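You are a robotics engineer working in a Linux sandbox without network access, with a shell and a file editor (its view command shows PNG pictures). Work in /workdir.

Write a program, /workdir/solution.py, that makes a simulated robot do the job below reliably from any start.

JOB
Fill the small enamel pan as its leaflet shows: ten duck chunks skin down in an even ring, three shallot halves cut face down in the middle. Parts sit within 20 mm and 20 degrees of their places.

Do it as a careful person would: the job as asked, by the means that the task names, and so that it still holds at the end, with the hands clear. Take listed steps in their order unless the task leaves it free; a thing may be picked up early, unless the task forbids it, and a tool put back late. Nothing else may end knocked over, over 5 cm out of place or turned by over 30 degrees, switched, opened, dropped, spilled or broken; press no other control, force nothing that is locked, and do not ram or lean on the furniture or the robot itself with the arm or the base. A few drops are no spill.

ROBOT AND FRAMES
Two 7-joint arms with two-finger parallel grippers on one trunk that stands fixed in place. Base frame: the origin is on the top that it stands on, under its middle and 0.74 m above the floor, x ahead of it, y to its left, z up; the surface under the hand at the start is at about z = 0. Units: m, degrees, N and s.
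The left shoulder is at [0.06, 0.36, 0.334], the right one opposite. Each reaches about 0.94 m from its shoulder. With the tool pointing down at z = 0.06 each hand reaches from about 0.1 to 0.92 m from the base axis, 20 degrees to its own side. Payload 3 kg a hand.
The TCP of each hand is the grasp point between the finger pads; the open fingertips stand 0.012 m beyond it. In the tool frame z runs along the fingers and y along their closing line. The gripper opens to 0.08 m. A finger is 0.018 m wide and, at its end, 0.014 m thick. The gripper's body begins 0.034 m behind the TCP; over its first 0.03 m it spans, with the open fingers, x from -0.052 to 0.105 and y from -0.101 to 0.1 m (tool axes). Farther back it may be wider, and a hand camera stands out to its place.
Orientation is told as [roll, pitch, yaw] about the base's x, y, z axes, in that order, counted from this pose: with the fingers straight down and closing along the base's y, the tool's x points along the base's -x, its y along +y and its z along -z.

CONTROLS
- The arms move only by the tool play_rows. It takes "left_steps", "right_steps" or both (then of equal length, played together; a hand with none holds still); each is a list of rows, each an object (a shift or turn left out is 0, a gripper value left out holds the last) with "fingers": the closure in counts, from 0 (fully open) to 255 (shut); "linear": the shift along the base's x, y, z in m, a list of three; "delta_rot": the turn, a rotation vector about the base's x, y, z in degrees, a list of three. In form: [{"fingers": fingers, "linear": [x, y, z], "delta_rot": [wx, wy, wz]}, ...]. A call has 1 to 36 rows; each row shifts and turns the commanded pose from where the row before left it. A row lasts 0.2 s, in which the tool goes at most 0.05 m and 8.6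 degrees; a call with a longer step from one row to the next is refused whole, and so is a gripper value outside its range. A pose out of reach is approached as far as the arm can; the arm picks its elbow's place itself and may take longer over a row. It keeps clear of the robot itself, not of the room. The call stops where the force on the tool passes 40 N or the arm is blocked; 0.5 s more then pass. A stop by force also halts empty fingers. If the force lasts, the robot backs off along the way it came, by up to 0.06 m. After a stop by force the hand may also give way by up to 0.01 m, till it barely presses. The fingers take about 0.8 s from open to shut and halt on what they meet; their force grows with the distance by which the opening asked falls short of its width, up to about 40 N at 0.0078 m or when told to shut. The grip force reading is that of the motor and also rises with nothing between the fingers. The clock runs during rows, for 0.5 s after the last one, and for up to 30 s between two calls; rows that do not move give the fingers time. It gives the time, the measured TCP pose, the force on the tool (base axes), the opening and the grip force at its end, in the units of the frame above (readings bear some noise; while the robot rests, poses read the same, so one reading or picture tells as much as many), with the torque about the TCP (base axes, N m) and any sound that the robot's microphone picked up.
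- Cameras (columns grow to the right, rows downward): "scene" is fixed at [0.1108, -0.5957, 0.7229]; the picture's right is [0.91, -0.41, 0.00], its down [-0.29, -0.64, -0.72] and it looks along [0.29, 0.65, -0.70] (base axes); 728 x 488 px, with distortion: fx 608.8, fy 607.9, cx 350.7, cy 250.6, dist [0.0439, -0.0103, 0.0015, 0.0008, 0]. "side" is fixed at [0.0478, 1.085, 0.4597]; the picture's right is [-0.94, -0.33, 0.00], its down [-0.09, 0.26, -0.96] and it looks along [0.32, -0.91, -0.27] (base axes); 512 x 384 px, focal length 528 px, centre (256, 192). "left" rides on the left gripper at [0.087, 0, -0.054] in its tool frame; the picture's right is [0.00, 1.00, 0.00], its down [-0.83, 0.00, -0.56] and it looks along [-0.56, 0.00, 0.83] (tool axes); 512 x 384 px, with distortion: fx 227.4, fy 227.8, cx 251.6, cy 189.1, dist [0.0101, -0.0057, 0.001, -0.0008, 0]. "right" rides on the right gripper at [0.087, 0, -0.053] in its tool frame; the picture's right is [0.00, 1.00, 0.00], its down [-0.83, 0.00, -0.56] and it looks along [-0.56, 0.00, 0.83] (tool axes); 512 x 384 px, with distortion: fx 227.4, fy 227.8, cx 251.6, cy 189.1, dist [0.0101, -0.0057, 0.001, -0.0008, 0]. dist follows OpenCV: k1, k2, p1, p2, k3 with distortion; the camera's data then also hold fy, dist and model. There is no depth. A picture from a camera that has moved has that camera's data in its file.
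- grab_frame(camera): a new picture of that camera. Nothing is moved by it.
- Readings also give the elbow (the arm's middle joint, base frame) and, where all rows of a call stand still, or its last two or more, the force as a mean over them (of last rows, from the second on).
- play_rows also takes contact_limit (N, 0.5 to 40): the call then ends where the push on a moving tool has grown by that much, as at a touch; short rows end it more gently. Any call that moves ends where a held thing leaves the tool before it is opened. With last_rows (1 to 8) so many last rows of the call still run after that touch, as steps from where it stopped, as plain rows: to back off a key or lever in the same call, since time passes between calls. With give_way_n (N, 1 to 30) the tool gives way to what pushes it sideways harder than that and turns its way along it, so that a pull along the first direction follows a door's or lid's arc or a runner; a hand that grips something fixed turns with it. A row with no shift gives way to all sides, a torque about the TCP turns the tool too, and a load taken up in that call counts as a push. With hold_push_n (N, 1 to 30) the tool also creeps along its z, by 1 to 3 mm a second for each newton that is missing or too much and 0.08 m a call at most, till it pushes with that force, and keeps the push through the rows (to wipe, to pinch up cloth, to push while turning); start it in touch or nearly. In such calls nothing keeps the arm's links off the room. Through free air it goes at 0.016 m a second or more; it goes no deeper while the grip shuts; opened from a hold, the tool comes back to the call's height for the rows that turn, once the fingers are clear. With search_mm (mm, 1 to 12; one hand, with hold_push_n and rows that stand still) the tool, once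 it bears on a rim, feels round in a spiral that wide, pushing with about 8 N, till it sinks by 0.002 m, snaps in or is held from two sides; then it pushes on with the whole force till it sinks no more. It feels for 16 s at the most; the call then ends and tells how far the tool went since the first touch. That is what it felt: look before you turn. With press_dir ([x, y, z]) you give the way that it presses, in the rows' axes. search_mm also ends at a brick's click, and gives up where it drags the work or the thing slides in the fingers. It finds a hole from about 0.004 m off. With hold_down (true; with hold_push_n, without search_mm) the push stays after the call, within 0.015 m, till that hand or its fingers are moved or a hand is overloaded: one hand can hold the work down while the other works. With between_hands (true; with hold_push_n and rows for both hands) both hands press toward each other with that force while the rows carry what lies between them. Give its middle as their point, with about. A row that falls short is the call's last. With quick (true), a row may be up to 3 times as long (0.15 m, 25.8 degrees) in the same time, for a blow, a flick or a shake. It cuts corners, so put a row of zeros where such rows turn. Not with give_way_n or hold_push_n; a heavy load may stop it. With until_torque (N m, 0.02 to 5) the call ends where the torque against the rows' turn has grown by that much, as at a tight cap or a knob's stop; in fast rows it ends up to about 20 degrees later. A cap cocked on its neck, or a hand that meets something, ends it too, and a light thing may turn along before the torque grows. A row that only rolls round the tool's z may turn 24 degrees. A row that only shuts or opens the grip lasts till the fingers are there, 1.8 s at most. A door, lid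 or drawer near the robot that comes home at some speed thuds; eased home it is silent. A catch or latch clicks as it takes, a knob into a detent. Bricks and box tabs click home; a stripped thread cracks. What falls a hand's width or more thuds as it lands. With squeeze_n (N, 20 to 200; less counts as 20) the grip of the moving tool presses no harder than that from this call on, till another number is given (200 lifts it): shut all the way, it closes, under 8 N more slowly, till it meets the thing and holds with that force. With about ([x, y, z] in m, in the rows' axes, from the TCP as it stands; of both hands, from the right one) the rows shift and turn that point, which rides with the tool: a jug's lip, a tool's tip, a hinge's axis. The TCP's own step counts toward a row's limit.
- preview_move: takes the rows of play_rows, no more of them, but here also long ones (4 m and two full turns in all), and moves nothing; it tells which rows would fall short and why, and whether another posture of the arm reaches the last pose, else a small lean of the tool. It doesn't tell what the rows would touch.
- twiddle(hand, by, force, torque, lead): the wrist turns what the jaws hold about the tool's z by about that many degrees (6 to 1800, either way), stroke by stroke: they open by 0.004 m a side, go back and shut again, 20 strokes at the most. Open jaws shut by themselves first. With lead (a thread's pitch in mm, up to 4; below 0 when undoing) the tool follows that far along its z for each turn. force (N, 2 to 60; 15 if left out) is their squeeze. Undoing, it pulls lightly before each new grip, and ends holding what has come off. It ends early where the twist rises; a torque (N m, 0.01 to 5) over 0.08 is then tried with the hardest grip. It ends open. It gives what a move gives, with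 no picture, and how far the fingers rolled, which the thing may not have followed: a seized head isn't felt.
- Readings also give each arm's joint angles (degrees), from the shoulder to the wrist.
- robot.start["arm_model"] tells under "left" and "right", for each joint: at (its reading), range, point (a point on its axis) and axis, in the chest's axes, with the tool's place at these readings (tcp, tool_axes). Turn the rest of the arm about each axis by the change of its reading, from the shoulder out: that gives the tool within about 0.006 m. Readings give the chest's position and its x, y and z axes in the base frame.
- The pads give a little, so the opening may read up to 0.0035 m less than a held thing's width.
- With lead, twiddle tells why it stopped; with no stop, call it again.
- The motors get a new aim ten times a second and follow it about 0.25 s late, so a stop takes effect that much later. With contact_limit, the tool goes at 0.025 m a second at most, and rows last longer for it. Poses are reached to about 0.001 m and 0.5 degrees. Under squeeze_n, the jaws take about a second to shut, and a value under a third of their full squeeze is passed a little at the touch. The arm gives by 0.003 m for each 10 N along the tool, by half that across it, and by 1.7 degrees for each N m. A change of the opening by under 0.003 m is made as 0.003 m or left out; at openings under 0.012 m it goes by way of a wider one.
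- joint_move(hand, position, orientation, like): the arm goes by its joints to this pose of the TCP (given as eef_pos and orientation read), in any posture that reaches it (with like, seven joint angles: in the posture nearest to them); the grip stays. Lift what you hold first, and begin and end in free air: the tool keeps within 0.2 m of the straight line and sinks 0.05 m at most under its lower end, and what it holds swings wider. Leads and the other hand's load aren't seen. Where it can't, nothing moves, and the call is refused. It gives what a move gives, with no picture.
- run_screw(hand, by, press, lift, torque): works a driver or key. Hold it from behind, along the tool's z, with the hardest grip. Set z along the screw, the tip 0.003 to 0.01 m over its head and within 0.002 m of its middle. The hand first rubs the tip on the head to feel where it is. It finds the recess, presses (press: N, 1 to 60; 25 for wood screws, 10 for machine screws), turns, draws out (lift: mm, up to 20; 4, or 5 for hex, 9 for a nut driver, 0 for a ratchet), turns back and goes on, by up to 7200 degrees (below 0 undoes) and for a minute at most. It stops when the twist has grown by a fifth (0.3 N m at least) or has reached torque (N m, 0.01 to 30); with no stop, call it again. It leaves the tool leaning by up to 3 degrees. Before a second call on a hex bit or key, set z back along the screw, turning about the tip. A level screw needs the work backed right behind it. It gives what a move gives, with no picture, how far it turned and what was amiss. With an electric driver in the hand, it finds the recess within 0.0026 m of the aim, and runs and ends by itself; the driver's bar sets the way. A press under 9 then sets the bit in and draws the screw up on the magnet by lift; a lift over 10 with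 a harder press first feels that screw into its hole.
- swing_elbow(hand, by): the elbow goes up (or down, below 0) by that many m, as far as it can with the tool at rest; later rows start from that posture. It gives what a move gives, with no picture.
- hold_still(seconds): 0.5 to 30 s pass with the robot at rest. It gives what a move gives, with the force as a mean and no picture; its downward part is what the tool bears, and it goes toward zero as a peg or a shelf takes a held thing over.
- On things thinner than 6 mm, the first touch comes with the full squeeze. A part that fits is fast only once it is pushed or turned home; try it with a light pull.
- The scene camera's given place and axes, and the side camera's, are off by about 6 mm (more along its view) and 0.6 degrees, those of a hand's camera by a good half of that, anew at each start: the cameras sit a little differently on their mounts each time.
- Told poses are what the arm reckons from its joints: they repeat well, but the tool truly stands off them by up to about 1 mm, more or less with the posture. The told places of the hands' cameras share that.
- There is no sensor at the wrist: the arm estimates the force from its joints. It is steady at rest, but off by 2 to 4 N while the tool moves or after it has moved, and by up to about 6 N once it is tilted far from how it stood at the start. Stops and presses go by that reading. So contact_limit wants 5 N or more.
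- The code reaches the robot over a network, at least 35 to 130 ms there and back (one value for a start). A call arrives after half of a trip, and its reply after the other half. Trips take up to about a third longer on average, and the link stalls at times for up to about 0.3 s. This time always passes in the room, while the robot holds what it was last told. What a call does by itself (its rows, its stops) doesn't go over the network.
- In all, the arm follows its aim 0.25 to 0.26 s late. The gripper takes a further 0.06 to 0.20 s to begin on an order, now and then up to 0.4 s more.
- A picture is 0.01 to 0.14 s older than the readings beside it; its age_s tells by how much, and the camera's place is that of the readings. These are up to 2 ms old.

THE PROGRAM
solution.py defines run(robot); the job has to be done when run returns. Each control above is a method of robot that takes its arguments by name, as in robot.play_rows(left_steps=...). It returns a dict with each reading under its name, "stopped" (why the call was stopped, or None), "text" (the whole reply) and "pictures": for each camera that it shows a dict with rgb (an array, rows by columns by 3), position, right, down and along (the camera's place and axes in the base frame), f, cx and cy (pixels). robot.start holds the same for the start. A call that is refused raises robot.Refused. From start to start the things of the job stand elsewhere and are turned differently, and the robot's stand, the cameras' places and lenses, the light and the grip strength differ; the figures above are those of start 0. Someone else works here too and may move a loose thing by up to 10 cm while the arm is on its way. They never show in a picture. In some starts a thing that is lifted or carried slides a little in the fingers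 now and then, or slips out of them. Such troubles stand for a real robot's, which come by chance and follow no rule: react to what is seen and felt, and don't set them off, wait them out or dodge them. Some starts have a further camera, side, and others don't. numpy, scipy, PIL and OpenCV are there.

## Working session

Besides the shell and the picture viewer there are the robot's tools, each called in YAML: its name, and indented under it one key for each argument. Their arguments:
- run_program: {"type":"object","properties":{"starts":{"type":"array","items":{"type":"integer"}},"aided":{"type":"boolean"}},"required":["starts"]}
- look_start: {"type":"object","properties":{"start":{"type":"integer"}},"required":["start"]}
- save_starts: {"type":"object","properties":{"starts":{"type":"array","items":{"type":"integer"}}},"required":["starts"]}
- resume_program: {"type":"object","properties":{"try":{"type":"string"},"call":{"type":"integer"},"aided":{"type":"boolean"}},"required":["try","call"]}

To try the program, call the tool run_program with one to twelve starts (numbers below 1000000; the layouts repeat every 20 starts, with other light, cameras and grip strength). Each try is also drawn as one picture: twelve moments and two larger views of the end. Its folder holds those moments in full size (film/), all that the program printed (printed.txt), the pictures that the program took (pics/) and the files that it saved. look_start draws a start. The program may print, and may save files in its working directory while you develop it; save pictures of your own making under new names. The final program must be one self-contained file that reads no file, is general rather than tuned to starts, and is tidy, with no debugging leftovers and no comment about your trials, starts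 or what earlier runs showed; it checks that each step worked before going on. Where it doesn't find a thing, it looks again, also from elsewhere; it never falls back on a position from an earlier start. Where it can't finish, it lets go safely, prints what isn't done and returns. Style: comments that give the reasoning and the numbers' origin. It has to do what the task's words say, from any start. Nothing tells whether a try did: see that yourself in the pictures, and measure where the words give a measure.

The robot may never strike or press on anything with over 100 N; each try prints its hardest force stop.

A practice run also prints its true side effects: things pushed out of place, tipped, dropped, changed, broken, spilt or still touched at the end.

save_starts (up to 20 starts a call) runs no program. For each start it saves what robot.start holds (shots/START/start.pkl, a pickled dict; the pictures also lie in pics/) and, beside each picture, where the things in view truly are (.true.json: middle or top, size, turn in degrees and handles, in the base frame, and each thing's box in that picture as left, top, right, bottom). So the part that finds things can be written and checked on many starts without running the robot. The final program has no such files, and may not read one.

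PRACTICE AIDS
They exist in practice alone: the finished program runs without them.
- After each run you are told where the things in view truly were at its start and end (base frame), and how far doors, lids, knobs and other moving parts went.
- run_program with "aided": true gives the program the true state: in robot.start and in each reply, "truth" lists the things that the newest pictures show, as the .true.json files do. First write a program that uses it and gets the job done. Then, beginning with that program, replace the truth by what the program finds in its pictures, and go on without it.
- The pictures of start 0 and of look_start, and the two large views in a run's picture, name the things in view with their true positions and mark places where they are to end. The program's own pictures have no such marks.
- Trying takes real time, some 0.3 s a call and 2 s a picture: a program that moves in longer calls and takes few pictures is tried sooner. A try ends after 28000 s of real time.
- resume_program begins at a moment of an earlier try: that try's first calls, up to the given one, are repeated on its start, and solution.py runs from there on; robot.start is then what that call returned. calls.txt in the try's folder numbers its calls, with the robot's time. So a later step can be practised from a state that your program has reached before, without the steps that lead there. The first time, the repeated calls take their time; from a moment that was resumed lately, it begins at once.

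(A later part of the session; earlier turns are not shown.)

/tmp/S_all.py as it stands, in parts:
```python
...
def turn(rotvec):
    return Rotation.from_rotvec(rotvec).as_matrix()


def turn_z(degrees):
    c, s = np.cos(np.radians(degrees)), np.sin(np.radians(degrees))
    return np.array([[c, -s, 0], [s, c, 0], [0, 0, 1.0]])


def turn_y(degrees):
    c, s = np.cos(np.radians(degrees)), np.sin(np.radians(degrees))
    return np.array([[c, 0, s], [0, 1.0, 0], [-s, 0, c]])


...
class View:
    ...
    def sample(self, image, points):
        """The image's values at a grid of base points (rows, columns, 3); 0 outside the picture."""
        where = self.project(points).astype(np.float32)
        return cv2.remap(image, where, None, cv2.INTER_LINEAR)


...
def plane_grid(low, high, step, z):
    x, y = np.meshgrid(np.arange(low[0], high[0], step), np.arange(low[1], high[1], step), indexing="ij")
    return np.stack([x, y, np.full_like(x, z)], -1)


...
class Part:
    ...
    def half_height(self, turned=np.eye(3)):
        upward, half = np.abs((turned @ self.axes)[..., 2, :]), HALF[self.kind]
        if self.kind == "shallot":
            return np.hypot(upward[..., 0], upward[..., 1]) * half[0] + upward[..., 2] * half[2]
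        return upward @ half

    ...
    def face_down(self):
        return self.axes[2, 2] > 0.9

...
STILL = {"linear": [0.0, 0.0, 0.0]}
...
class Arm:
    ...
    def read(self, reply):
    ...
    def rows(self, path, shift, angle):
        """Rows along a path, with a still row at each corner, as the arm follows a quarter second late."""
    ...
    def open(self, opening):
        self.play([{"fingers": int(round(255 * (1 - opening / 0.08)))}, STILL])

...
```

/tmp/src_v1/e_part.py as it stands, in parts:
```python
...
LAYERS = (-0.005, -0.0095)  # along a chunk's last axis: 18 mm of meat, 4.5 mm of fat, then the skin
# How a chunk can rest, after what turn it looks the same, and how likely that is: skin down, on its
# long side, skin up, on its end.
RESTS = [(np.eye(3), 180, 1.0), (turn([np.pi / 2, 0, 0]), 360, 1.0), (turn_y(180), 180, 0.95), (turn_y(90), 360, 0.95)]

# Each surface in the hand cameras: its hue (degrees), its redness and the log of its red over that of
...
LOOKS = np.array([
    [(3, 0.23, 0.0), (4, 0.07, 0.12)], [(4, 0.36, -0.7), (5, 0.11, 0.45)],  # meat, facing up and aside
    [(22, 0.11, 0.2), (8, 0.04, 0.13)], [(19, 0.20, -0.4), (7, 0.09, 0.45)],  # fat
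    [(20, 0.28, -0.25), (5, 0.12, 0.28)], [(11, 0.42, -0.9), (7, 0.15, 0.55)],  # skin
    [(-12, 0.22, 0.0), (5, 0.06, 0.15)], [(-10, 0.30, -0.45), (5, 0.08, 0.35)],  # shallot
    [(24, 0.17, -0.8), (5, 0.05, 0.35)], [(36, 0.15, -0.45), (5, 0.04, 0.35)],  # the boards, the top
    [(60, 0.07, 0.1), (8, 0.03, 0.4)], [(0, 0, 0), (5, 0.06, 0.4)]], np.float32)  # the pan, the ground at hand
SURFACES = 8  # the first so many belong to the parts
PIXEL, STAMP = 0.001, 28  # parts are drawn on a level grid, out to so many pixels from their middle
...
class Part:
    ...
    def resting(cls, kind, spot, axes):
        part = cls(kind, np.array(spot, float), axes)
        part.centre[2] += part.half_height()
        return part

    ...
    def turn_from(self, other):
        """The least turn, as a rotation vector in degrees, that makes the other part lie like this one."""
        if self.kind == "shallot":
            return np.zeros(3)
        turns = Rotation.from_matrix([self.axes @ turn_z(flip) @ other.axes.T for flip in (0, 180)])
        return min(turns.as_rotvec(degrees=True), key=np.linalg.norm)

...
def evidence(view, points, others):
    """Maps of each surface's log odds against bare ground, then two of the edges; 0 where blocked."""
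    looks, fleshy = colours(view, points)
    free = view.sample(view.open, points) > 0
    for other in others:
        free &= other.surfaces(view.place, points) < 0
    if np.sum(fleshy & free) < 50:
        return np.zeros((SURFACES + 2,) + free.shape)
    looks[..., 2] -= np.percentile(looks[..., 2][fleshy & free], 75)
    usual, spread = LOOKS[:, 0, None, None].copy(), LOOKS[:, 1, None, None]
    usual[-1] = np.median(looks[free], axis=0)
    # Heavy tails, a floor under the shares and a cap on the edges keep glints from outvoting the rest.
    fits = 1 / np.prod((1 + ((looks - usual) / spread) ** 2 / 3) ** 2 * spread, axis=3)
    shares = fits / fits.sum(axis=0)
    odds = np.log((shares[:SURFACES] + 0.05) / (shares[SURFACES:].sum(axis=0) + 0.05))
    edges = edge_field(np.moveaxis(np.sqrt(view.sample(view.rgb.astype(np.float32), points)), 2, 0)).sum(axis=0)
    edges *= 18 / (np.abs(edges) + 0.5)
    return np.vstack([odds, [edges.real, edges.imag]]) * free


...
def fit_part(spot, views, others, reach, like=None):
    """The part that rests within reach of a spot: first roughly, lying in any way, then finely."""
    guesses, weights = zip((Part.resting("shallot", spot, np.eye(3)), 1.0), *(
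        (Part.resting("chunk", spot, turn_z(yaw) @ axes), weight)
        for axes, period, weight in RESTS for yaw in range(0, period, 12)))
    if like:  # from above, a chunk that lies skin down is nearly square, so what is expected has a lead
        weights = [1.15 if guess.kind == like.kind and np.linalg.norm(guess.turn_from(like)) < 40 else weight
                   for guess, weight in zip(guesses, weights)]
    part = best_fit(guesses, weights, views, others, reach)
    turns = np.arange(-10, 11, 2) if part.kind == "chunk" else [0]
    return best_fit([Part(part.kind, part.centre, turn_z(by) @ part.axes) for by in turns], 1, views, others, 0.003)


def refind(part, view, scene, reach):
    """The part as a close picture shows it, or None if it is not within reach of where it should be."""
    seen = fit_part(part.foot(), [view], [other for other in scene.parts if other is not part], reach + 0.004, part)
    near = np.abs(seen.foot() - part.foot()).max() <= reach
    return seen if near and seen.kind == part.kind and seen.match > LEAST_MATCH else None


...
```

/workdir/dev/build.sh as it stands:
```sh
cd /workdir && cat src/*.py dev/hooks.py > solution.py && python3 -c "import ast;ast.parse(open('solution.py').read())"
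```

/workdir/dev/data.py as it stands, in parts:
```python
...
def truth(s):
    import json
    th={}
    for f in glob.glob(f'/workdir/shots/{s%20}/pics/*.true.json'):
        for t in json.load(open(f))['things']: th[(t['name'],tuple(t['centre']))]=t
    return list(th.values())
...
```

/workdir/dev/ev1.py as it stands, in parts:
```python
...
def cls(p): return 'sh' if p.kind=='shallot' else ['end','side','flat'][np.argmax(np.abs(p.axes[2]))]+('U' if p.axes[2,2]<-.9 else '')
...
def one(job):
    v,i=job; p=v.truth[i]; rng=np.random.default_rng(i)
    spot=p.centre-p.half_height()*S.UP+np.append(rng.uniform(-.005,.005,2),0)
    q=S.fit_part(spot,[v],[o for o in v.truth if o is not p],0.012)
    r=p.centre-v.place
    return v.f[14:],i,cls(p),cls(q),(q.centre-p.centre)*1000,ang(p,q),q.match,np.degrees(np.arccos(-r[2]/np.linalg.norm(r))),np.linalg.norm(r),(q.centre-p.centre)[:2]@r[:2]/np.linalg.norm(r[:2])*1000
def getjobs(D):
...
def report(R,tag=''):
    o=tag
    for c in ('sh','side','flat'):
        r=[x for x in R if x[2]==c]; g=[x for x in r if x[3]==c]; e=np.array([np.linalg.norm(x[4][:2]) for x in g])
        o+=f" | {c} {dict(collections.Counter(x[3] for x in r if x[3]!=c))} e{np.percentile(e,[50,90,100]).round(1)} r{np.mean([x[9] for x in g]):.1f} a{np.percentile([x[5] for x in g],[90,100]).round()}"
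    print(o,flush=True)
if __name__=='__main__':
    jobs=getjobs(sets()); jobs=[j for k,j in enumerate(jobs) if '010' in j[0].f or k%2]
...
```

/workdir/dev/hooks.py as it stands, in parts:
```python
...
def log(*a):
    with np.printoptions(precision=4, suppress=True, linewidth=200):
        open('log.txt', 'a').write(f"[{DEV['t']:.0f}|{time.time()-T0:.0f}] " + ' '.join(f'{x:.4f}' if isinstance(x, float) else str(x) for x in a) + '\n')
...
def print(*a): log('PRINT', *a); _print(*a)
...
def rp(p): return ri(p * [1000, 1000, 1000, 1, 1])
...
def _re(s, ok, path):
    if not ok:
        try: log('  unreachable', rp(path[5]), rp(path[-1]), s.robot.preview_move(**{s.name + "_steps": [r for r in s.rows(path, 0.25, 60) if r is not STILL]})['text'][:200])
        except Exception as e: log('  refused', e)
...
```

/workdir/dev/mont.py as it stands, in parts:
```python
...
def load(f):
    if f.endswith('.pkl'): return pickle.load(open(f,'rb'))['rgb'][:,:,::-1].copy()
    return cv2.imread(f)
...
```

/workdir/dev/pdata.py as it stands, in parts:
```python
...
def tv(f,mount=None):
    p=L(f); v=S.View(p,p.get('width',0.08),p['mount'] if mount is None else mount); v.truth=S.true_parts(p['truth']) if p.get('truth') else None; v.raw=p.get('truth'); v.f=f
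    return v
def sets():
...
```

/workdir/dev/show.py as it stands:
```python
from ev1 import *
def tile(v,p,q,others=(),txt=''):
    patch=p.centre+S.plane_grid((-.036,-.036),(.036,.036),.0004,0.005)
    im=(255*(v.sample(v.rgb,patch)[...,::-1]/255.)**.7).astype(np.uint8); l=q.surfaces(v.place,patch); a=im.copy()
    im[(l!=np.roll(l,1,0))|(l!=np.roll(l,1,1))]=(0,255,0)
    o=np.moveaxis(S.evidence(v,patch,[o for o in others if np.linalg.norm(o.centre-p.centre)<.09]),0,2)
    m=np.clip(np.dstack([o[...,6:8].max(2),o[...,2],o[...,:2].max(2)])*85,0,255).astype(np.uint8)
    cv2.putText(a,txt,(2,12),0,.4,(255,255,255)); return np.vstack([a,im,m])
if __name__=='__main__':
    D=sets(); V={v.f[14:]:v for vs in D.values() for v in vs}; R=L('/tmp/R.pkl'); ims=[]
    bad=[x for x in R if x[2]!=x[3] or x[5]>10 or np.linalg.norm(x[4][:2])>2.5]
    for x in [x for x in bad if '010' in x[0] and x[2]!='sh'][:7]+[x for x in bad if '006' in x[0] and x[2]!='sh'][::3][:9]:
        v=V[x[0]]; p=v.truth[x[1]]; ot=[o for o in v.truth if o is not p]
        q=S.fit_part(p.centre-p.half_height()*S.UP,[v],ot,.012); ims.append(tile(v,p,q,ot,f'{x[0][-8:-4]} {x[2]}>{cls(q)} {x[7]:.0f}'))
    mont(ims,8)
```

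```bash
cd /workdir/dev && cat > /tmp/wb.py <<'P'
import sys; sys.path.insert(0,'/workdir/dev')
from show import *
def collect(vs):
    out={}
    for v in vs:
        if v.truth is None: continue
        for q in v.truth:
            r=q.centre-v.place; d=np.linalg.norm(r)
            if d>0.32 or -r[2]/d<0.7: continue
            if q.kind=='chunk':
                if q.face_down(): continue
                c=q.centre+0.005*q.axes[:,2]
            else: c=q.centre
            pts=c+S.plane_grid((-.004,-.004),(.0041,.0041),.001,q.half_height()-.001)
            if not v.sample(v.open,pts).all(): continue
            out.setdefault(q.kind,[]).append(np.median(v.sample(v.rgb,pts),axis=(0,1)))
        pan=[u for u in v.raw if 'enamel' in u['name']]
        if pan:
            pts=np.array([*pan[0]['centre'][:2],0.005])+S.plane_grid((-.09,-.09),(.09,.09),.004,0); o=(v.sample(v.open,pts)>0)&(np.linalg.norm(pts[...,:2]-pan[0]['centre'][:2],axis=2)<.09)
            c=v.sample(v.rgb,pts)[o]; c=c[c.max(1)<245]
            if len(c)>100: out.setdefault('pan',[]).append(np.median(c,axis=0))
        out.setdefault('finger',[]).append(np.median(np.vstack([v.rgb[290:320,95:125].reshape(-1,3),v.rgb[290:320,385:415].reshape(-1,3)]),axis=0))
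        out.setdefault('palm',[]).append(np.median(v.rgb[372:384,150:360].reshape(-1,3),axis=0))
    return {k:np.median(np.log(np.array(a,float)),axis=0) for k,a in out.items()}
R={}
for k,vs in sets().items():
    if 's' in k[1:2] and k[0] in '69':
        n=len(vs)//2; R[k+'l']=collect(vs[:n]); R[k+'r']=collect(vs[n:])
for r in ['012_start1']+[f'013_start{s}' for s in (24,28,31,36)]:
    vs=[tv(f'/workdir/runs/{r}/v{n:03d}.pkl') for n in range(24)]; R[r+'a']=collect(vs[:12]); R[r+'b']=collect(vs[12:])
pickle.dump(R,open('/tmp/wb.pkl','wb'))
P
python3 /tmp/wb.py; python3 - <<'P'
import pickle,numpy as np
R=pickle.load(open('/tmp/wb.pkl','rb')); R={k:v for k,v in R.items() if all(x in v for x in ('shallot','chunk','pan'))}
def hue(l): r,g,b=np.exp(l); return np.degrees(np.arctan2(g-b,r-g))
print(len(R))
for ref in (None,'pan','finger','palm'):
    m=0 if ref is None else np.mean([v[ref]-v[ref][1] for v in R.values()],0)
    for k in ('chunk','shallot'):
        h=np.array([hue(v[k]-(0 if ref is None else v[ref]-v[ref][1]-m)) for v in R.values()]); print(ref,k,h.mean().round(1),h.std().round(1),h.min().round(),h.max().round(),np.round(m,3))
print([np.exp(v['finger']).round().tolist() for v in R.values()][:8]); print([np.exp(v['palm']).round().tolist() for v in R.values()][:8])
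P
```

```text
30
None chunk 0.4 2.2 -4.0 5.0 0
None shallot -15.3 3.6 -22.0 -8.0 0
pan chunk 0.4 2.3 -4.0 4.0 [ 0.124  0.    -0.324]
pan shallot -15.3 3.0 -23.0 -10.0 [ 0.124  0.    -0.324]
finger chunk 0.3 6.1 -29.0 10.0 [ 0.044  0.    -0.029]
finger shallot -15.5 8.0 -54.0 -5.0 [ 0.044  0.    -0.029]
palm chunk -1.0 9.8 -20.0 24.0 [ 0.173  0.    -0.171]
palm shallot -18.1 15.6 -53.0 3.0 [ 0.173  0.    -0.171]
[[181.0, 175.0, 169.0], [165.0, 152.0, 146.0], [169.0, 165.0, 164.0], [162.0, 165.0, 168.0], [170.0, 168.0, 167.0], [168.0, 152.0, 145.0], [135.0, 126.0, 119.0], [114.0, 115.0, 117.0]]
[[175.0, 157.0, 142.0], [157.0, 133.0, 103.0], [158.0, 145.0, 132.0], [184.0, 179.0, 171.0], [187.0, 168.0, 141.0], [180.0, 152.0, 138.0], [161.0, 139.0, 120.0], [153.0, 148.0, 150.0]]
```

View /tmp/m.png

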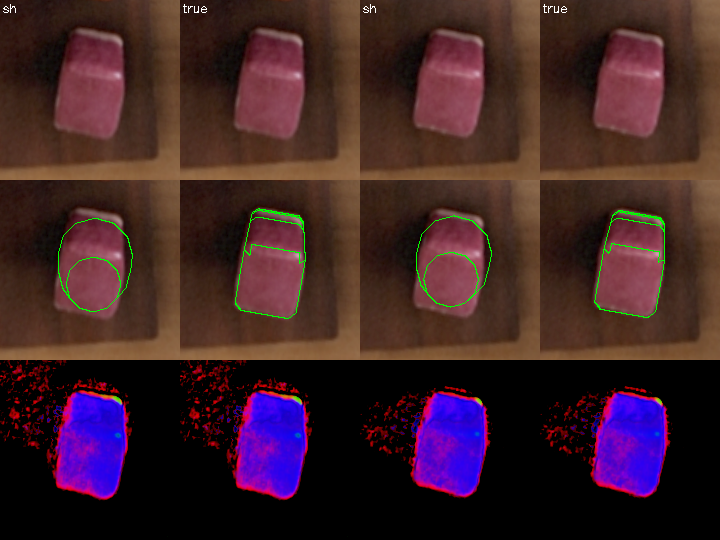

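```bash
cd /workdir/dev && cat > ev3.py <<'P'
from ev1 import *
def jobs_all():
    D={'c'+r:[tv(f) for f in sorted(glob.glob(f'/workdir/runs/{r}/v*.pkl'))[24:110:2]] for r in ['012_start1']+[f'013_start{s}' for s in (24,28,31,36)]}
    J=getjobs(D); rng=np.random.default_rng(0); out=[]
    for c,n in (('sh',90),('flat',110),('side',40)):
        j=[x for x in J if cls(x[0].truth[x[1]])==c]; out+=[j[i] for i in rng.permutation(len(j))[:n]]
    return out
if __name__=='__main__':
    jobs=jobs_all(); print(len(jobs))
    for a in sys.argv[1:] or ['']:
        old=dict(S.__dict__); old['LOOKS']=S.LOOKS.copy(); exec(a,S.__dict__); R=[one(j) for j in jobs]; report(R,a+' m5 %.1f'%np.percentile([x[6] for x in R],5)); S.__dict__.update(old)
P
python3 - <<'P'
f='/workdir/src/e_part.py'; s=open(f).read()
a="""    shares = fits / fits.sum(axis=0)
"""
s=s.replace(a,a+"""    shares[[0, 1, 6, 7]] += KIN * shares[[6, 7, 0, 1]]  # under some lights meat and shallot look alike
""")
s=s.replace("SURFACES = 8 ","KIN = 0.0\nSURFACES = 8 ")
open(f,'w').write(s)
P
N='LOOKS[[0,1,6,7],0,0]=[1,2,-15,-13]'
(time python3 ev3.py '' "$N" "$N;KIN=0.3" > /tmp/a.txt) 2>&1 | grep real & python3 ev3.py "$N;KIN=0.6" "$N;KIN=1" "KIN=0.5" > /tmp/b.txt; wait; cat /tmp/a.txt /tmp/b.txt
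```

```text
real	1m43.387s
240
 m5 1.9 | sh {'flat': 1} e[1.2 2.1 3.5] r0.5 a[0. 0.] | side {} e[1.1 2.3 2.7] r0.4 a[2. 4.] | flat {'sh': 2} e[1.3 2.3 3.1] r0.6 a[ 4. 90.]
LOOKS[[0,1,6,7],0,0]=[1,2,-15,-13] m5 1.8 | sh {'flat': 4} e[1.2 2.1 3.5] r0.6 a[0. 0.] | side {} e[1.1 2.3 2.7] r0.4 a[2. 4.] | flat {} e[1.3 2.4 3.1] r0.5 a[ 4. 88.]
LOOKS[[0,1,6,7],0,0]=[1,2,-15,-13];KIN=0.3 m5 2.0 | sh {'flat': 1} e[1.2 2.1 3.5] r0.6 a[0. 0.] | side {} e[1.1 2.3 2.7] r0.4 a[3. 5.] | flat {} e[1.3 2.4 3.1] r0.5 a[ 4. 88.]
240
LOOKS[[0,1,6,7],0,0]=[1,2,-15,-13];KIN=0.6 m5 2.0 | sh {'flat': 1} e[1.2 2.1 3.5] r0.6 a[0. 0.] | side {} e[1.1 2.3 2.7] r0.4 a[3. 5.] | flat {} e[1.3 2.4 3.1] r0.6 a[ 4. 90.]
LOOKS[[0,1,6,7],0,0]=[1,2,-15,-13];KIN=1 m5 2.1 | sh {'flat': 7} e[1.2 2.1 3.5] r0.6 a[0. 0.] | side {} e[1.1 2.3 2.7] r0.4 a[3. 5.] | flat {} e[1.3 2.4 3.1] r0.6 a[ 4. 90.]
KIN=0.5 m5 2.0 | sh {} e[1.2 2.1 3.5] r0.6 a[0. 0.] | side {} e[1.1 2.3 2.7] r0.4 a[3. 5.] | flat {} e[1.3 2.4 3.1] r0.6 a[ 4. 90.]
```

```bash
cd /workdir && python3 - <<'P'
def sub(f,a,b):
    s=open(f).read(); assert s.count(a)==1,(f,a,s.count(a)); open(f,'w').write(s.replace(a,b))
e='src/e_part.py'
sub(e,"KIN = 0.0\n","")
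sub(e,"KIN * shares","0.5 * shares")
sub(e,"[(3, 0.23, 0.0), (4, 0.07, 0.12)], [(4, 0.36, -0.7)","[(2, 0.23, 0.0), (4, 0.07, 0.12)], [(3, 0.36, -0.7)")
sub(e,"[(-12, 0.22, 0.0), (5, 0.06, 0.15)], [(-10, 0.30,","[(-13, 0.22, 0.0), (5, 0.06, 0.15)], [(-11, 0.30,")
sub(e,'''    guesses, weights = zip((Part.resting("shallot", spot, np.eye(3)), 1.0), *(
        (Part.resting("chunk", spot, turn_z(yaw) @ axes), weight)
        for axes, period, weight in RESTS for yaw in range(0, period, 12)))
    if like:  # from above, a chunk that lies skin down is nearly square, so what is expected has a lead
        weights = [1.15 if guess.kind == like.kind and np.linalg.norm(guess.turn_from(like)) < 40 else weight
                   for guess, weight in zip(guesses, weights)]
''','''    guesses, weights = zip(*((Part.resting(kind, spot, turn_z(yaw) @ axes), weight)
                             for kind, axes, period, weight in RESTS for yaw in range(0, period, 12)
                             if like is None or kind == like.kind))
    if like:  # from above, a chunk that lies skin down is nearly square, so what is expected has a lead
        weights = [1.15 if np.linalg.norm(guess.turn_from(like)) < 40 else weight
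                   for guess, weight in zip(guesses, weights)]
''')
sub(e,'''# How a chunk can rest, after what turn it looks the same, and how likely that is: skin down, on its
# long side, skin up, on its end.
RESTS = [(np.eye(3), 180, 1.0), (turn([np.pi / 2, 0, 0]), 360, 1.0), (turn_y(180), 180, 0.95), (turn_y(90), 360, 0.95)]
''','''# How a part can rest, after what turn it looks the same, and how likely that is: a shallot cut face
# down, and a chunk skin down, on its long side, skin up or on its end.
RESTS = [("shallot", np.eye(3), 1, 1.0), ("chunk", np.eye(3), 180, 1.0), ("chunk", turn([np.pi / 2, 0, 0]), 360, 1.0),
         ("chunk", turn_y(180), 180, 0.95), ("chunk", turn_y(90), 360, 0.95)]
''')
sub(e,"if near and seen.kind == part.kind and seen.match","if near and seen.match")
s=open('dev/hooks.py').read()
s=s.replace("""log('  unreachable', rp(path[5]), rp(path[-1]), s.robot""","""log('  unreachable', 'rest' if s.resting() else rp(s.pose), rp(path[9]), rp(path[-1]), len([r for r in s.rows(path, 0.25, 60) if r is not STILL]), s.robot""")
open('dev/hooks.py','w').write(s)
P
sh dev/build.sh
```

```text
(no output)
```

run_program:
  starts: [30,33,38,48]
  aided: true

```text
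start 30: the program ran to its end; ended at 1167 s after 588 calls; force stops 0; side effects: none; picture: runs/015_start30/film.png
truly, at the start (base frame, m): small enamel pan middle [0.308, 0.1, 0.022], turned -91.0 degrees; smoked duck chunk middle [0.182, 0.318, 0.022], turned 98.0 degrees; smoked duck chunk middle [0.219, 0.266, 0.022], turned -82.0 degrees; smoked duck chunk middle [0.256, 0.318, 0.022], turned 90.0 degrees; smoked duck chunk middle [0.293, 0.266, 0.022], turned 84.0 degrees; smoked duck chunk middle [0.33, 0.318, 0.022], turned -103.0 degrees; smoked duck chunk middle [0.367, 0.265, 0.022], turned 87.0 degrees; smoked duck chunk middle [0.122, -0.131, 0.022], turned 89.0 degrees; smoked duck chunk middle [0.157, -0.078, 0.022], turned -101.0 degrees; smoked duck chunk middle [0.195, -0.129, 0.022], turned 79.0 degrees; smoked duck chunk middle [0.231, -0.076, 0.022], turned 106.0 degrees; halved shallot middle [0.269, -0.126, 0.02], turned 92.0 degrees; halved shallot middle [0.305, -0.073, 0.02], turned 142.0 degrees; halved shallot middle [0.368, -0.119, 0.02], turned -40.0 degrees; duck pan leaflet middle [0.584, 0.102, 0.133], turned -88.0 degrees; wire smoker grid middle [0.347, 0.462, 0.015], turned -90.0 degrees
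truly, at the end (base frame, m): small enamel pan middle [0.308, 0.1, 0.022], turned -91.0 degrees; smoked duck chunk middle [0.267, 0.042, 0.018], turned -37.0 degrees; smoked duck chunk middle [0.353, 0.158, 0.018], turned -37.0 degrees; smoked duck chunk middle [0.239, 0.123, 0.018], turned -109.0 degrees; smoked duck chunk middle [0.239, 0.079, 0.018], turned -73.0 degrees; smoked duck chunk middle [0.309, 0.172, 0.018], turned 179.0 degrees; smoked duck chunk middle [0.266, 0.159, 0.018], turned -145.0 degrees; smoked duck chunk middle [0.307, 0.028, 0.018], turned 179.0 degrees; smoked duck chunk middle [0.377, 0.121, 0.018], turned -73.0 degrees; smoked duck chunk middle [0.376, 0.074, 0.018], turned -109.0 degrees; smoked duck chunk middle [0.349, 0.04, 0.018], turned 35.0 degrees; halved shallot middle [0.297, 0.121, 0.015], turned 136.0 degrees; halved shallot middle [0.295, 0.079, 0.015], turned 141.0 degrees; halved shallot middle [0.334, 0.1, 0.015], turned -42.0 degrees; drip guard middle [0.347, 0.612, 0.019], turned -90.0 degrees; duck smoker leaflet middle [0.579, 0.7, 0.133], turned -90.0 degrees

start 33: the program ran to its end; ended at 3332 s after 1757 calls; force stops 0; side effects: none; picture: runs/015_start33/film.png
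truly, at the start (base frame, m): small enamel pan middle [0.348, -0.002, 0.022], turned -90.0 degrees; smoked duck chunk middle [0.154, 0.235, 0.022], turned 96.0 degrees; smoked duck chunk middle [0.189, 0.181, 0.022], turned -84.0 degrees; smoked duck chunk middle [0.228, 0.232, 0.022], turned 88.0 degrees; smoked duck chunk middle [0.263, 0.178, 0.022], turned 82.0 degrees; smoked duck chunk middle [0.302, 0.229, 0.022], turned -105.0 degrees; smoked duck chunk middle [0.337, 0.176, 0.022], turned 85.0 degrees; smoked duck chunk middle [0.209, -0.221, 0.022], turned 83.0 degrees; smoked duck chunk middle [0.25, -0.172, 0.022], turned -108.0 degrees; smoked duck chunk middle [0.283, -0.227, 0.022], turned 72.0 degrees; smoked duck chunk middle [0.324, -0.178, 0.022], turned 99.0 degrees; halved shallot middle [0.356, -0.233, 0.02], turned 85.0 degrees; halved shallot middle [0.403, -0.172, 0.02], turned 0.0 degrees; halved shallot middle [0.43, -0.24, 0.02], turned -175.0 degrees; press barrel middle [0.435, -0.36, 0.038], turned -90.0 degrees; wire smoker grid middle [0.397, 0.362, 0.015], turned -90.0 degrees
truly, at the end (base frame, m): small enamel pan middle [0.348, -0.002, 0.022], turned -90.0 degrees; smoked duck chunk middle [0.416, 0.022, 0.018], turned 108.0 degrees; smoked duck chunk middle [0.417, -0.024, 0.018], turned -108.0 degrees; smoked duck chunk middle [0.279, 0.018, 0.018], turned -107.0 degrees; smoked duck chunk middle [0.391, -0.06, 0.018], turned 36.0 degrees; smoked duck chunk middle [0.279, -0.025, 0.018], turned -72.0 degrees; smoked duck chunk middle [0.305, 0.056, 0.018], turned 37.0 degrees; smoked duck chunk middle [0.39, 0.056, 0.018], turned 144.0 degrees; smoked duck chunk middle [0.306, -0.062, 0.018], turned -36.0 degrees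; smoked duck chunk middle [0.35, -0.076, 0.018], turned 1.0 degrees; smoked duck chunk middle [0.349, 0.071, 0.018], turned 0.0 degrees; halved shallot middle [0.331, 0.018, 0.015], turned 162.0 degrees; halved shallot middle [0.372, -0.003, 0.015], turned 1.0 degrees; halved shallot middle [0.336, -0.024, 0.015], turned -174.0 degrees; vent cap middle [0.231, 0.541, 0.049], turned 90.0 degrees; drip guard middle [0.397, 0.512, 0.019], turned -90.0 degrees
Looking again: the fingers closed to 0.000 m on a chunk.
Looking again: a chunk could not be set down as planned.
Looking again: a chunk could not be set down as planned.
Looking again: a chunk could not be set down as planned.
Looking again: a chunk could not be set down as planned.
Looking again: the left hand did not arrive (stopped in row 2 (left hand): the held thing left the tool; the commanded pose is now the measured one).
Looking again: the left hand did not arrive (stopped in row 2 (left hand): the held thing left the tool; the commanded pose is now the measured one).
Not done: 1 of the 3 shallot places in the pan are not seen to be filled.
Not done: 2 of the 10 chunk places in the pan are not seen to be filled.

start 38: the program ran to its end; ended at 560 s after 304 calls; force stops 0; side effects: none; picture: runs/015_start38/film.png
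truly, at the start (base frame, m): small enamel pan middle [0.252, 0.011, 0.022], turned -90.0 degrees; smoked duck chunk middle [0.199, 0.226, 0.022], turned 99.0 degrees; smoked duck chunk middle [0.236, 0.174, 0.022], turned -81.0 degrees; smoked duck chunk middle [0.273, 0.226, 0.022], turned 90.0 degrees; smoked duck chunk middle [0.31, 0.174, 0.022], turned 84.0 degrees; smoked duck chunk middle [0.347, 0.226, 0.022], turned -102.0 degrees; smoked duck chunk middle [0.384, 0.174, 0.022], turned 87.0 degrees; smoked duck chunk middle [0.188, -0.247, 0.022], turned 93.0 degrees; smoked duck chunk middle [0.22, -0.192, 0.022], turned -98.0 degrees; smoked duck chunk middle [0.262, -0.241, 0.022], turned 83.0 degrees; smoked duck chunk middle [0.294, -0.185, 0.022], turned 109.0 degrees; halved shallot middle [0.335, -0.234, 0.02], turned 95.0 degrees; halved shallot middle [0.367, -0.179, 0.02], turned 145.0 degrees; halved shallot middle [0.409, -0.227, 0.02], turned -165.0 degrees; duck pan leaflet middle [0.578, 0.039, 0.133], turned -90.0 degrees; pasta press leaflet middle [0.569, -0.49, 0.133], turned -90.0 degrees
truly, at the end (base frame, m): small enamel pan middle [0.252, 0.011, 0.022], turned -90.0 degrees; smoked duck chunk middle [0.199, 0.226, 0.022], turned 99.0 degrees; smoked duck chunk middle [0.236, 0.174, 0.022], turned -81.0 degrees; smoked duck chunk middle [0.273, 0.226, 0.022], turned 90.0 degrees; smoked duck chunk middle [0.31, 0.174, 0.022], turned 84.0 degrees; smoked duck chunk middle [0.358, 0.227, 0.023], turned 54.0 degrees; smoked duck chunk middle [0.322, -0.012, 0.018], turned 73.0 degrees; smoked duck chunk middle [0.188, -0.247, 0.022], turned 93.0 degrees; smoked duck chunk middle [0.22, -0.192, 0.022], turned -98.0 degrees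; smoked duck chunk middle [0.294, -0.047, 0.018], turned -144.0 degrees; smoked duck chunk middle [0.251, 0.084, 0.018], turned 0.0 degrees; halved shallot middle [0.241, 0.031, 0.015], turned 170.0 degrees; halved shallot middle [0.238, -0.01, 0.015], turned 145.0 degrees; halved shallot middle [0.275, 0.012, 0.015], turned -164.0 degrees; narrow walnut board middle [0.31, 0.2, 0.005], turned -90.0 degrees; wire smoker grid middle [0.347, 0.362, 0.015], turned -90.0 degrees
Looking again: the right hand did not arrive (None).
Looking again: the right hand did not arrive (None).
Looking again: the right hand did not arrive (None).
Looking again: the right hand did not arrive (None).
Looking again: the right hand did not arrive (None).
Looking again: the right hand did not arrive (None).
Looking again: the right hand did not arrive (None).
Looking again: the right hand did not arrive (None).
Looking again: the right hand did not arrive (None).
Looking again: the right hand did not arrive (None).
Looking again: the right hand did not arrive (None).
Looking again: the right hand did not arrive (None).
Looking again: the right hand did not arrive (None).
Looking again: the right hand did not arrive (None).
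Not done: the right hand did not arrive (None).
Not done: 7 of the 10 chunk places in the pan are not seen to be filled.

start 48: the program ran to its end; ended at 1486 s after 738 calls; force stops 0; side effects: none; picture: runs/015_start48/film.png
truly, at the start (base frame, m): small enamel pan middle [0.362, 0.105, 0.022], turned -89.0 degrees; smoked duck chunk middle [0.214, 0.332, 0.022], turned 98.0 degrees; smoked duck chunk middle [0.25, 0.279, 0.022], turned -82.0 degrees; smoked duck chunk middle [0.288, 0.331, 0.022], turned 90.0 degrees; smoked duck chunk middle [0.324, 0.278, 0.022], turned 83.0 degrees; smoked duck chunk middle [0.362, 0.33, 0.022], turned -103.0 degrees; smoked duck chunk middle [0.398, 0.277, 0.022], turned 86.0 degrees; smoked duck chunk middle [0.218, -0.138, 0.022], turned 86.0 degrees; smoked duck chunk middle [0.257, -0.088, 0.022], turned -104.0 degrees; smoked duck chunk middle [0.292, -0.141, 0.022], turned 76.0 degrees; smoked duck chunk middle [0.331, -0.09, 0.022], turned 102.0 degrees; halved shallot middle [0.366, -0.143, 0.02], turned 88.0 degrees; halved shallot middle [0.405, -0.092, 0.02], turned 138.0 degrees; halved shallot middle [0.44, -0.183, 0.016], turned 82.0 degrees; wire smoker grid middle [0.397, 0.462, 0.015], turned -90.0 degrees; duck pan leaflet middle [0.631, 0.071, 0.133], turned -92.0 degrees
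truly, at the end (base frame, m): small enamel pan middle [0.362, 0.105, 0.022], turned -89.0 degrees; smoked duck chunk middle [0.292, 0.127, 0.018], turned 72.0 degrees; smoked duck chunk middle [0.319, 0.164, 0.018], turned -142.0 degrees; smoked duck chunk middle [0.292, 0.08, 0.018], turned -72.0 degrees; smoked duck chunk middle [0.364, 0.177, 0.018], turned 1.0 degrees; smoked duck chunk middle [0.431, 0.084, 0.018], turned -107.0 degrees; smoked duck chunk middle [0.431, 0.127, 0.018], turned -72.0 degrees; smoked duck chunk middle [0.406, 0.047, 0.018], turned -144.0 degrees; smoked duck chunk middle [0.402, 0.165, 0.018], turned 145.0 degrees; smoked duck chunk middle [0.32, 0.044, 0.018], turned 144.0 degrees; smoked duck chunk middle [0.364, 0.031, 0.018], turned -179.0 degrees; halved shallot middle [0.386, 0.105, 0.015], turned 90.0 degrees; halved shallot middle [0.349, 0.084, 0.015], turned 121.0 degrees; halved shallot middle [0.349, 0.128, 0.015], turned 83.0 degrees; vent cap middle [0.231, 0.641, 0.049], turned 90.0 degrees; drip guard middle [0.397, 0.612, 0.019], turned -90.0 degrees
Looking again: the hand touched something over a shallot.
```

```bash
cd /workdir && sh dev/sum.sh runs/015_start30 runs/015_start48 | cut -c1-220; grep -v "did not arrive" runs/015_start38/log.txt | tail -22 | cut -c1-260; grep -n "PRINT\|STOP\|SOUND\|SURVEY\|NONE" runs/015_start33/log.txt | cut -c1-200
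```

```text
== runs/015_start30: 24 plans, 2 unreachable, lowest elbow elbow 0.39
[87|123] SURVEY v24 [0.3077 0.1   ] -1.0000 13 {'shallot': 3, 'chunk': 10}  min m 2.6 []
[620|362] PLAN v58 right chunk tip1 pan0 cost 1.01 open 0.045 [256, 318, 28, 180, -12] [4, 14, 87] -> [340, -73, 30, -40, 52] [5, 10, 20] [0. 0.] elbow 0.57
[749|427] PLAN v68 right chunk tip1 pan0 cost 1.07 open 0.038 [293, 266, 28, 174, -12] [2, 14, 86] -> [340, -73, 30, -40, 52] [5, 10, 20] [0. 0.] elbow 0.54
[828|466] PLAN v73 right chunk tip0 pan0 cost 1.60 open 0.045 [218, 266, 31, 188, -4] [5, 19, 70] -> [266, 266, 31, 220, -4] [8, 18, 87] [0. 0.] elbow 0.58
[963|530] PLAN v80 right chunk tip1 pan0 cost 1.71 open 0.043 [186, 318, 28, 186, -32] [0, 6, 80] -> [256, 280, 33, 0, 32] [8, 8, 81] [0.15 0.  ] elbow 0.49
[1128|643] SURVEY v109 [0.3078 0.1   ] -1.0000 13 {}  min m 1.8 []
== runs/015_start48: 25 plans, 2 unreachable, lowest elbow elbow 0.37
[88|117] SURVEY v24 [0.3615 0.1045] 0.5000 13 {'shallot': 3, 'chunk': 10}  min m 2.2 ['[-1, 3, 4] 0']
[139|130]   lower 0.0121 [0.8, -1.0, 1.6] 0.0469 touch [7, 23, 24, 145, -37, 16, 66]
[139|130] PRINT Looking again: the hand touched something over a shallot.
[217|192] SURVEY v49 [0.3613 0.1045] 0.5000 13 {'shallot': 3, 'chunk': 10}  min m 2.2 ['[-1, 3, 4] 0']
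[346|235]   see v55 OK shallot [-1, 2, 0] [0, 0, 0] m2.5 ERR [-2, 5, 4] 0
[363|243]   lower 0.0094 [-1.4, 0.0, -0.4] 0.0297 touch [2, 20, 26, 155, -51, 11, 32]
[799|431] PLAN v83 left chunk tip1 pan0 cost 1.24 open 0.045 [287, 331, 28, -182, -24] [3, 4, 71] -> [410, 283, 30, 40, 40] [5, 17, 22] [0.4 0. ] elbow 0.59
[883|476] PLAN v88 right chunk tip1 pan0 cost 1.35 open 0.038 [324, 279, 28, 174, -12] [1, 14, 86] -> [421, -107, 30, 80, 52] [5, 6, 32] [0. 0.] elbow 0.61
[966|519] PLAN v93 right chunk tip-1 pan0 cost 1.39 open 0.038 [361, 330, 28, 164, 32] [2, 19, 72] -> [355, 278, 30, 160, -32] [5, 7, 49] [0.6  0.01] elbow 0.51
[1054|561] PLAN v98 right chunk tip1 pan0 cost 1.63 open 0.038 [214, 332, 28, 186, -24] [2, 6, 89] -> [359, 296, 30, 160, 40] [5, 11, 48] [0.61 0.22] elbow 0.44
[1131|601] PLAN v103 right chunk tip0 pan0 cost 1.53 open 0.045 [249, 279, 31, 8, 0] [6, 19, 79] -> [266, 280, 31, 40, 0] [9, 20, 80] [0. 0.] elbow 0.43
[1335|737] SURVEY v134 [0.3613 0.1044] 0.5000 12 {'chunk': 2}  min m 1.1 ['[-1, 0, 3] 90']
[1446|810] SURVEY v158 [0.3614 0.1046] 0.5000 13 {}  min m 1.1 []
[392|232]   see v42 OK chunk [0, 1, 0] [0, 0, 2] m2.5 ERR [2, 1, 0] 2
[406|240]   retire right [-34, -34, -2, 138, -1, 76, -5]
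[406|240] PLAN v43 right chunk tip-1 pan0 cost 0.39 open 0.045 [385, 175, 28, -2, 32] [3, 27, 17] -> [401, 226, 30, -20, -32] [5, 7, 64] [0.   0.03] elbow 0.60
[414|243]   see v43 OK chunk [0, 1, 0] [0, 0, 0] m3.1 ERR [1, 2, 0] 1
[420|244]   lower 0.0005 [0.2, 1.0, -0.2] 0.0455  [13, 65, 48, 90, -21, 62, 64]
[422|245]   shut 0.0294 [13, 65, 48, 90, -21, 62, 64]
[433|251]   lower 0.0016 [-0.3, -1.5, 2.6] 0.0294 touch [69, 49, -4, 93, -42, 45, 119]
[437|253]   see v44 OK chunk [3, 1, 0] [0, 0, -2] m2.8 ERR [1, 1, 0] 0
[437|254] PLAN v45 right chunk tip0 pan1 cost -0.50 open 0.038 [402, 227, 32, 68, 0] [5, 13, 74] -> [322, -10, 28, 72, 0] [4, 17, 97] [0. 0.] elbow 0.42
[444|256]   see v45 OK chunk [-1, 1, 0] [0, 0, -2] m3.1 ERR [0, 2, 0] 2
[450|260]   lower -0.0002 [0.7, -1.7, 0.6] 0.0380  [38, 51, 25, 93, -29, 43, 10]
[452|261]   shut 0.0224 [38, 51, 25, 93, -29, 43, 10]
[462|267]   lower 0.0010 [0.3, -1.3, 1.1] 0.0224 touch [24, 25, 22, 145, -38, 15, 8]
[466|269]   see v47 OK chunk [0, 0, 0] [0, 0, 0] m2.4 ERR [0, 2, 0] 1
[478|276]   retire right [-35, -34, -1, 138, 0, 75, -6]
[478|277] PLAN v48 right chunk tip1 pan0 cost 0.39 open 0.045 [348, 227, 28, -14, -16] [3, 15, 93] -> [360, 227, 30, 140, 48] [5, 12, 47] [0.   0.01] elbow 0.47
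[486|279]   see v48 OK chunk [0, 1, 0] [0, 0, -2] m2.5 ERR [1, 2, 0] 4
[492|281]   lower 0.0001 [0.3, -2.8, 2.4] 0.0455  [-76, -56, 140, 101, 28, 36, 71]
[494|282]   shut 0.0294 [-76, -56, 140, 101, 28, 36, 71]
[510|290]   lower 0.0028 [-0.3, -3.5, 4.3] 0.0294 touch [-87, -61, 153, 80, -21, 66, -52]
[515|292]   see v49 OK chunk [0, 0, 0] [0, 0, 0] m2.2 ERR [1, 1, 0] 4
[560|308] PRINT Not done: 7 of the 10 chunk places in the pan are not seen to be filled.
4:[85|113] SURVEY v24 [ 0.3479 -0.0028] 0.5000 13 {'shallot': 3, 'chunk': 10} m [2.8, 2.7, 2.5, 3.0, 2.7, 2.7, 2.7, 2.6, 2.6, 2.4, 2.4, 2.2, 2.1] ['[0, -1, 0] 0', '[0, -1, 0] 0', '[-1, -1, 0] 0', '[-1
92:[582|333] PRINT Looking again: the fingers closed to 0.000 m on a chunk.
95:[662|399] SURVEY v83 [ 0.348  -0.0029] 0.0000 10 {'shallot': 3, 'chunk': 8} m [3.0, 2.9, 2.7, 2.6, 2.4, 2.3, 2.2, 2.1, 2.1, 1.6] ['[0, -1, 0] 0', '[-1, 0, 0] 1', '[0, -2, 0] 1', '[0, 0, 0] 0', '[0,
98:[769|471] SURVEY v107 [ 0.3479 -0.0028] 0.5000 10 {'shallot': 3, 'chunk': 8} m [3.0, 2.5, 2.4, 2.4, 2.4, 2.3, 2.0, 2.0, 1.6, 1.4] ['[-1, 0, 0] 1', '[-1, -1, 0] 2', '[-1, 0, 3] 44 KIND', '[-1, 0, 3]
126:[966|554] PRINT Looking again: a chunk could not be set down as planned.
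130:[1048|634] SURVEY v140 [ 0.348  -0.0028] 0.0000 11 {'shallot': 2, 'chunk': 6} m [2.1, 3.3, 2.6, 2.5, 2.4, 2.4, 2.3, 1.8, 1.6, 1.5, 1.4] ['[-1, -1, 0] 0', '[0, -1, 0] 3', '[0, 0, 0] 0', '[-1, 0, 0]
133:[1153|708] SURVEY v164 [ 0.348  -0.0028] 0.0000 11 {'shallot': 2, 'chunk': 7} m [2.0, 3.3, 3.0, 2.9, 2.4, 2.4, 2.1, 2.1, 1.7, 1.6, 1.5] ['[-1, -1, 0] 0', '[0, -1, 0] 3', '[-1, -1, 0] 0', '[-1, 0, 
169:[1371|810] PRINT Looking again: a chunk could not be set down as planned.
173:[1459|885] SURVEY v201 [ 0.348  -0.0028] 0.0000 10 {'shallot': 3, 'chunk': 6} m [2.6, 2.5, 2.4, 2.4, 2.3, 1.6, 1.5, 1.4, 1.3, 1.1] ['[-1, -1, 0] 0', '[-1, 0, 3] 44 KIND', '[-1, 0, 3] 42 KIND', '[0
176:[1564|957] SURVEY v225 [ 0.3479 -0.0027] 0.0000 11 {'shallot': 2, 'chunk': 5} m [2.1, 3.0, 2.5, 2.4, 2.3, 1.8, 1.7, 1.4, 1.4, 1.4, 1.1] ['[-1, -1, 0] 0', '[-1, -1, 0] 0', '[0, 0, 0] 0', '[0, 0, 3]
200:[1708|1019] PRINT Looking again: a chunk could not be set down as planned.
204:[1793|1091] SURVEY v258 [ 0.348  -0.0028] 0.0000 12 {'shallot': 1, 'chunk': 5} m [2.1, 2.1, 3.2, 2.4, 2.1, 1.9, 1.6, 1.6, 1.6, 1.5, 1.5, 1.3] ['[0, -1, 0] 0', '[-1, -1, 0] 0', '[0, 0, 0] 0', '[-1,
207:[1899|1169] SURVEY v282 [ 0.348  -0.0029] 0.5000 10 {'shallot': 3, 'chunk': 5} m [3.0, 2.5, 2.4, 2.3, 1.6, 1.6, 1.4, 1.4, 1.3, 1.1] ['[0, 0, 0] 0', '[-1, -1, 3] 0 KIND', '[-1, 0, 3] 38 KIND', '[0,
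216:[1967|1195] PRINT Looking again: a chunk could not be set down as planned.
220:[2056|1270] SURVEY v309 [ 0.348  -0.0028] 0.5000 11 {'shallot': 2, 'chunk': 4} m [2.1, 3.2, 2.4, 2.3, 1.8, 1.7, 1.4, 1.4, 1.3, 1.2, 1.1] ['[-1, -1, 0] 0', '[0, 0, 0] 2', '[0, 0, 3] 46 KIND', '[-1,
223:[2161|1344] SURVEY v333 [ 0.348  -0.0029] 0.0000 12 {'shallot': 1, 'chunk': 5} m [2.1, 2.1, 3.2, 2.4, 2.1, 2.0, 1.6, 1.6, 1.5, 1.4, 1.3, 1.3] ['[0, -1, 0] 0', '[-1, -1, 0] 0', '[0, 0, 0] 0', '[-1,
272:[2455|1463]    STOP left stopped in row 2 (left hand): the held thing left the tool; the commanded pose is now the measured one [338, -20, 63, -128, 0] [-1.3, -0.1, 0.1] 0.0030
273:[2455|1463] PRINT Looking again: the left hand did not arrive (stopped in row 2 (left hand): the held thing left the tool; the commanded pose is now the measured one).
276:[2534|1538] SURVEY v375 [ 0.3479 -0.0027] 0.5000 10 {'shallot': 3, 'chunk': 4} m [2.5, 2.4, 2.3, 1.6, 1.6, 1.6, 1.4, 1.3, 1.2, 1.2] ['[-1, 0, 3] 0 KIND', '[0, 0, 3] 4 KIND', '[0, -1, 3] 0 KIND', '
279:[2640|1610] SURVEY v399 [ 0.348  -0.0028] 0.5000 12 {'shallot': 1, 'chunk': 2} m [2.2, 2.1, 2.3, 1.8, 1.7, 1.4, 1.4, 1.4, 1.3, 1.3, 1.1, 1.0] ['[-1, -1, 0] 0', '[-1, -1, 0] 0', '[-1, 0, 3] 2 KIND'
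316:[2864|1704]    STOP left stopped in row 2 (left hand): the held thing left the tool; the commanded pose is now the measured one [367, -3, 62, 0, 0] [-0.5, -1.1, 0.0] 0.0111
317:[2864|1704] PRINT Looking again: the left hand did not arrive (stopped in row 2 (left hand): the held thing left the tool; the commanded pose is now the measured one).
320:[2941|1774] SURVEY v435 [ 0.348  -0.0028] 0.0000 12 {'chunk': 2} m [2.1, 2.1, 2.0, 2.1, 1.6, 1.6, 1.6, 1.6, 1.6, 1.5, 1.4, 1.3] ['[-1, 0, 0] 0', '[0, 0, 0] 0', '[0, 0, 0] 0', '[0, -1, 0] 1', '[-1,
323:[3047|1844] SURVEY v459 [ 0.348  -0.0028] 0.5000 11 {'shallot': 2, 'chunk': 4} m [2.2, 2.5, 2.3, 1.7, 1.6, 1.6, 1.4, 1.3, 1.3, 1.1, 1.1] ['[-1, -1, 0] 0', '[-1, 0, 3] 0 KIND', '[0, -1, 3] 0 KIND',
366:[3294|1973] SURVEY v502 [ 0.348  -0.0028] 0.0000 12 {'shallot': 1, 'chunk': 2} m [2.2, 2.2, 2.3, 1.8, 1.7, 1.6, 1.5, 1.4, 1.4, 1.3, 1.1, 1.0] ['[-1, 0, 0] 0', '[-1, -1, 0] 0', '[-1, 0, 3] 28 KIND'
368:[3332|1982] PRINT Not done: 1 of the 3 shallot places in the pan are not seen to be filled.
369:[3332|1982] PRINT Not done: 2 of the 10 chunk places in the pan are not seen to be filled.
```

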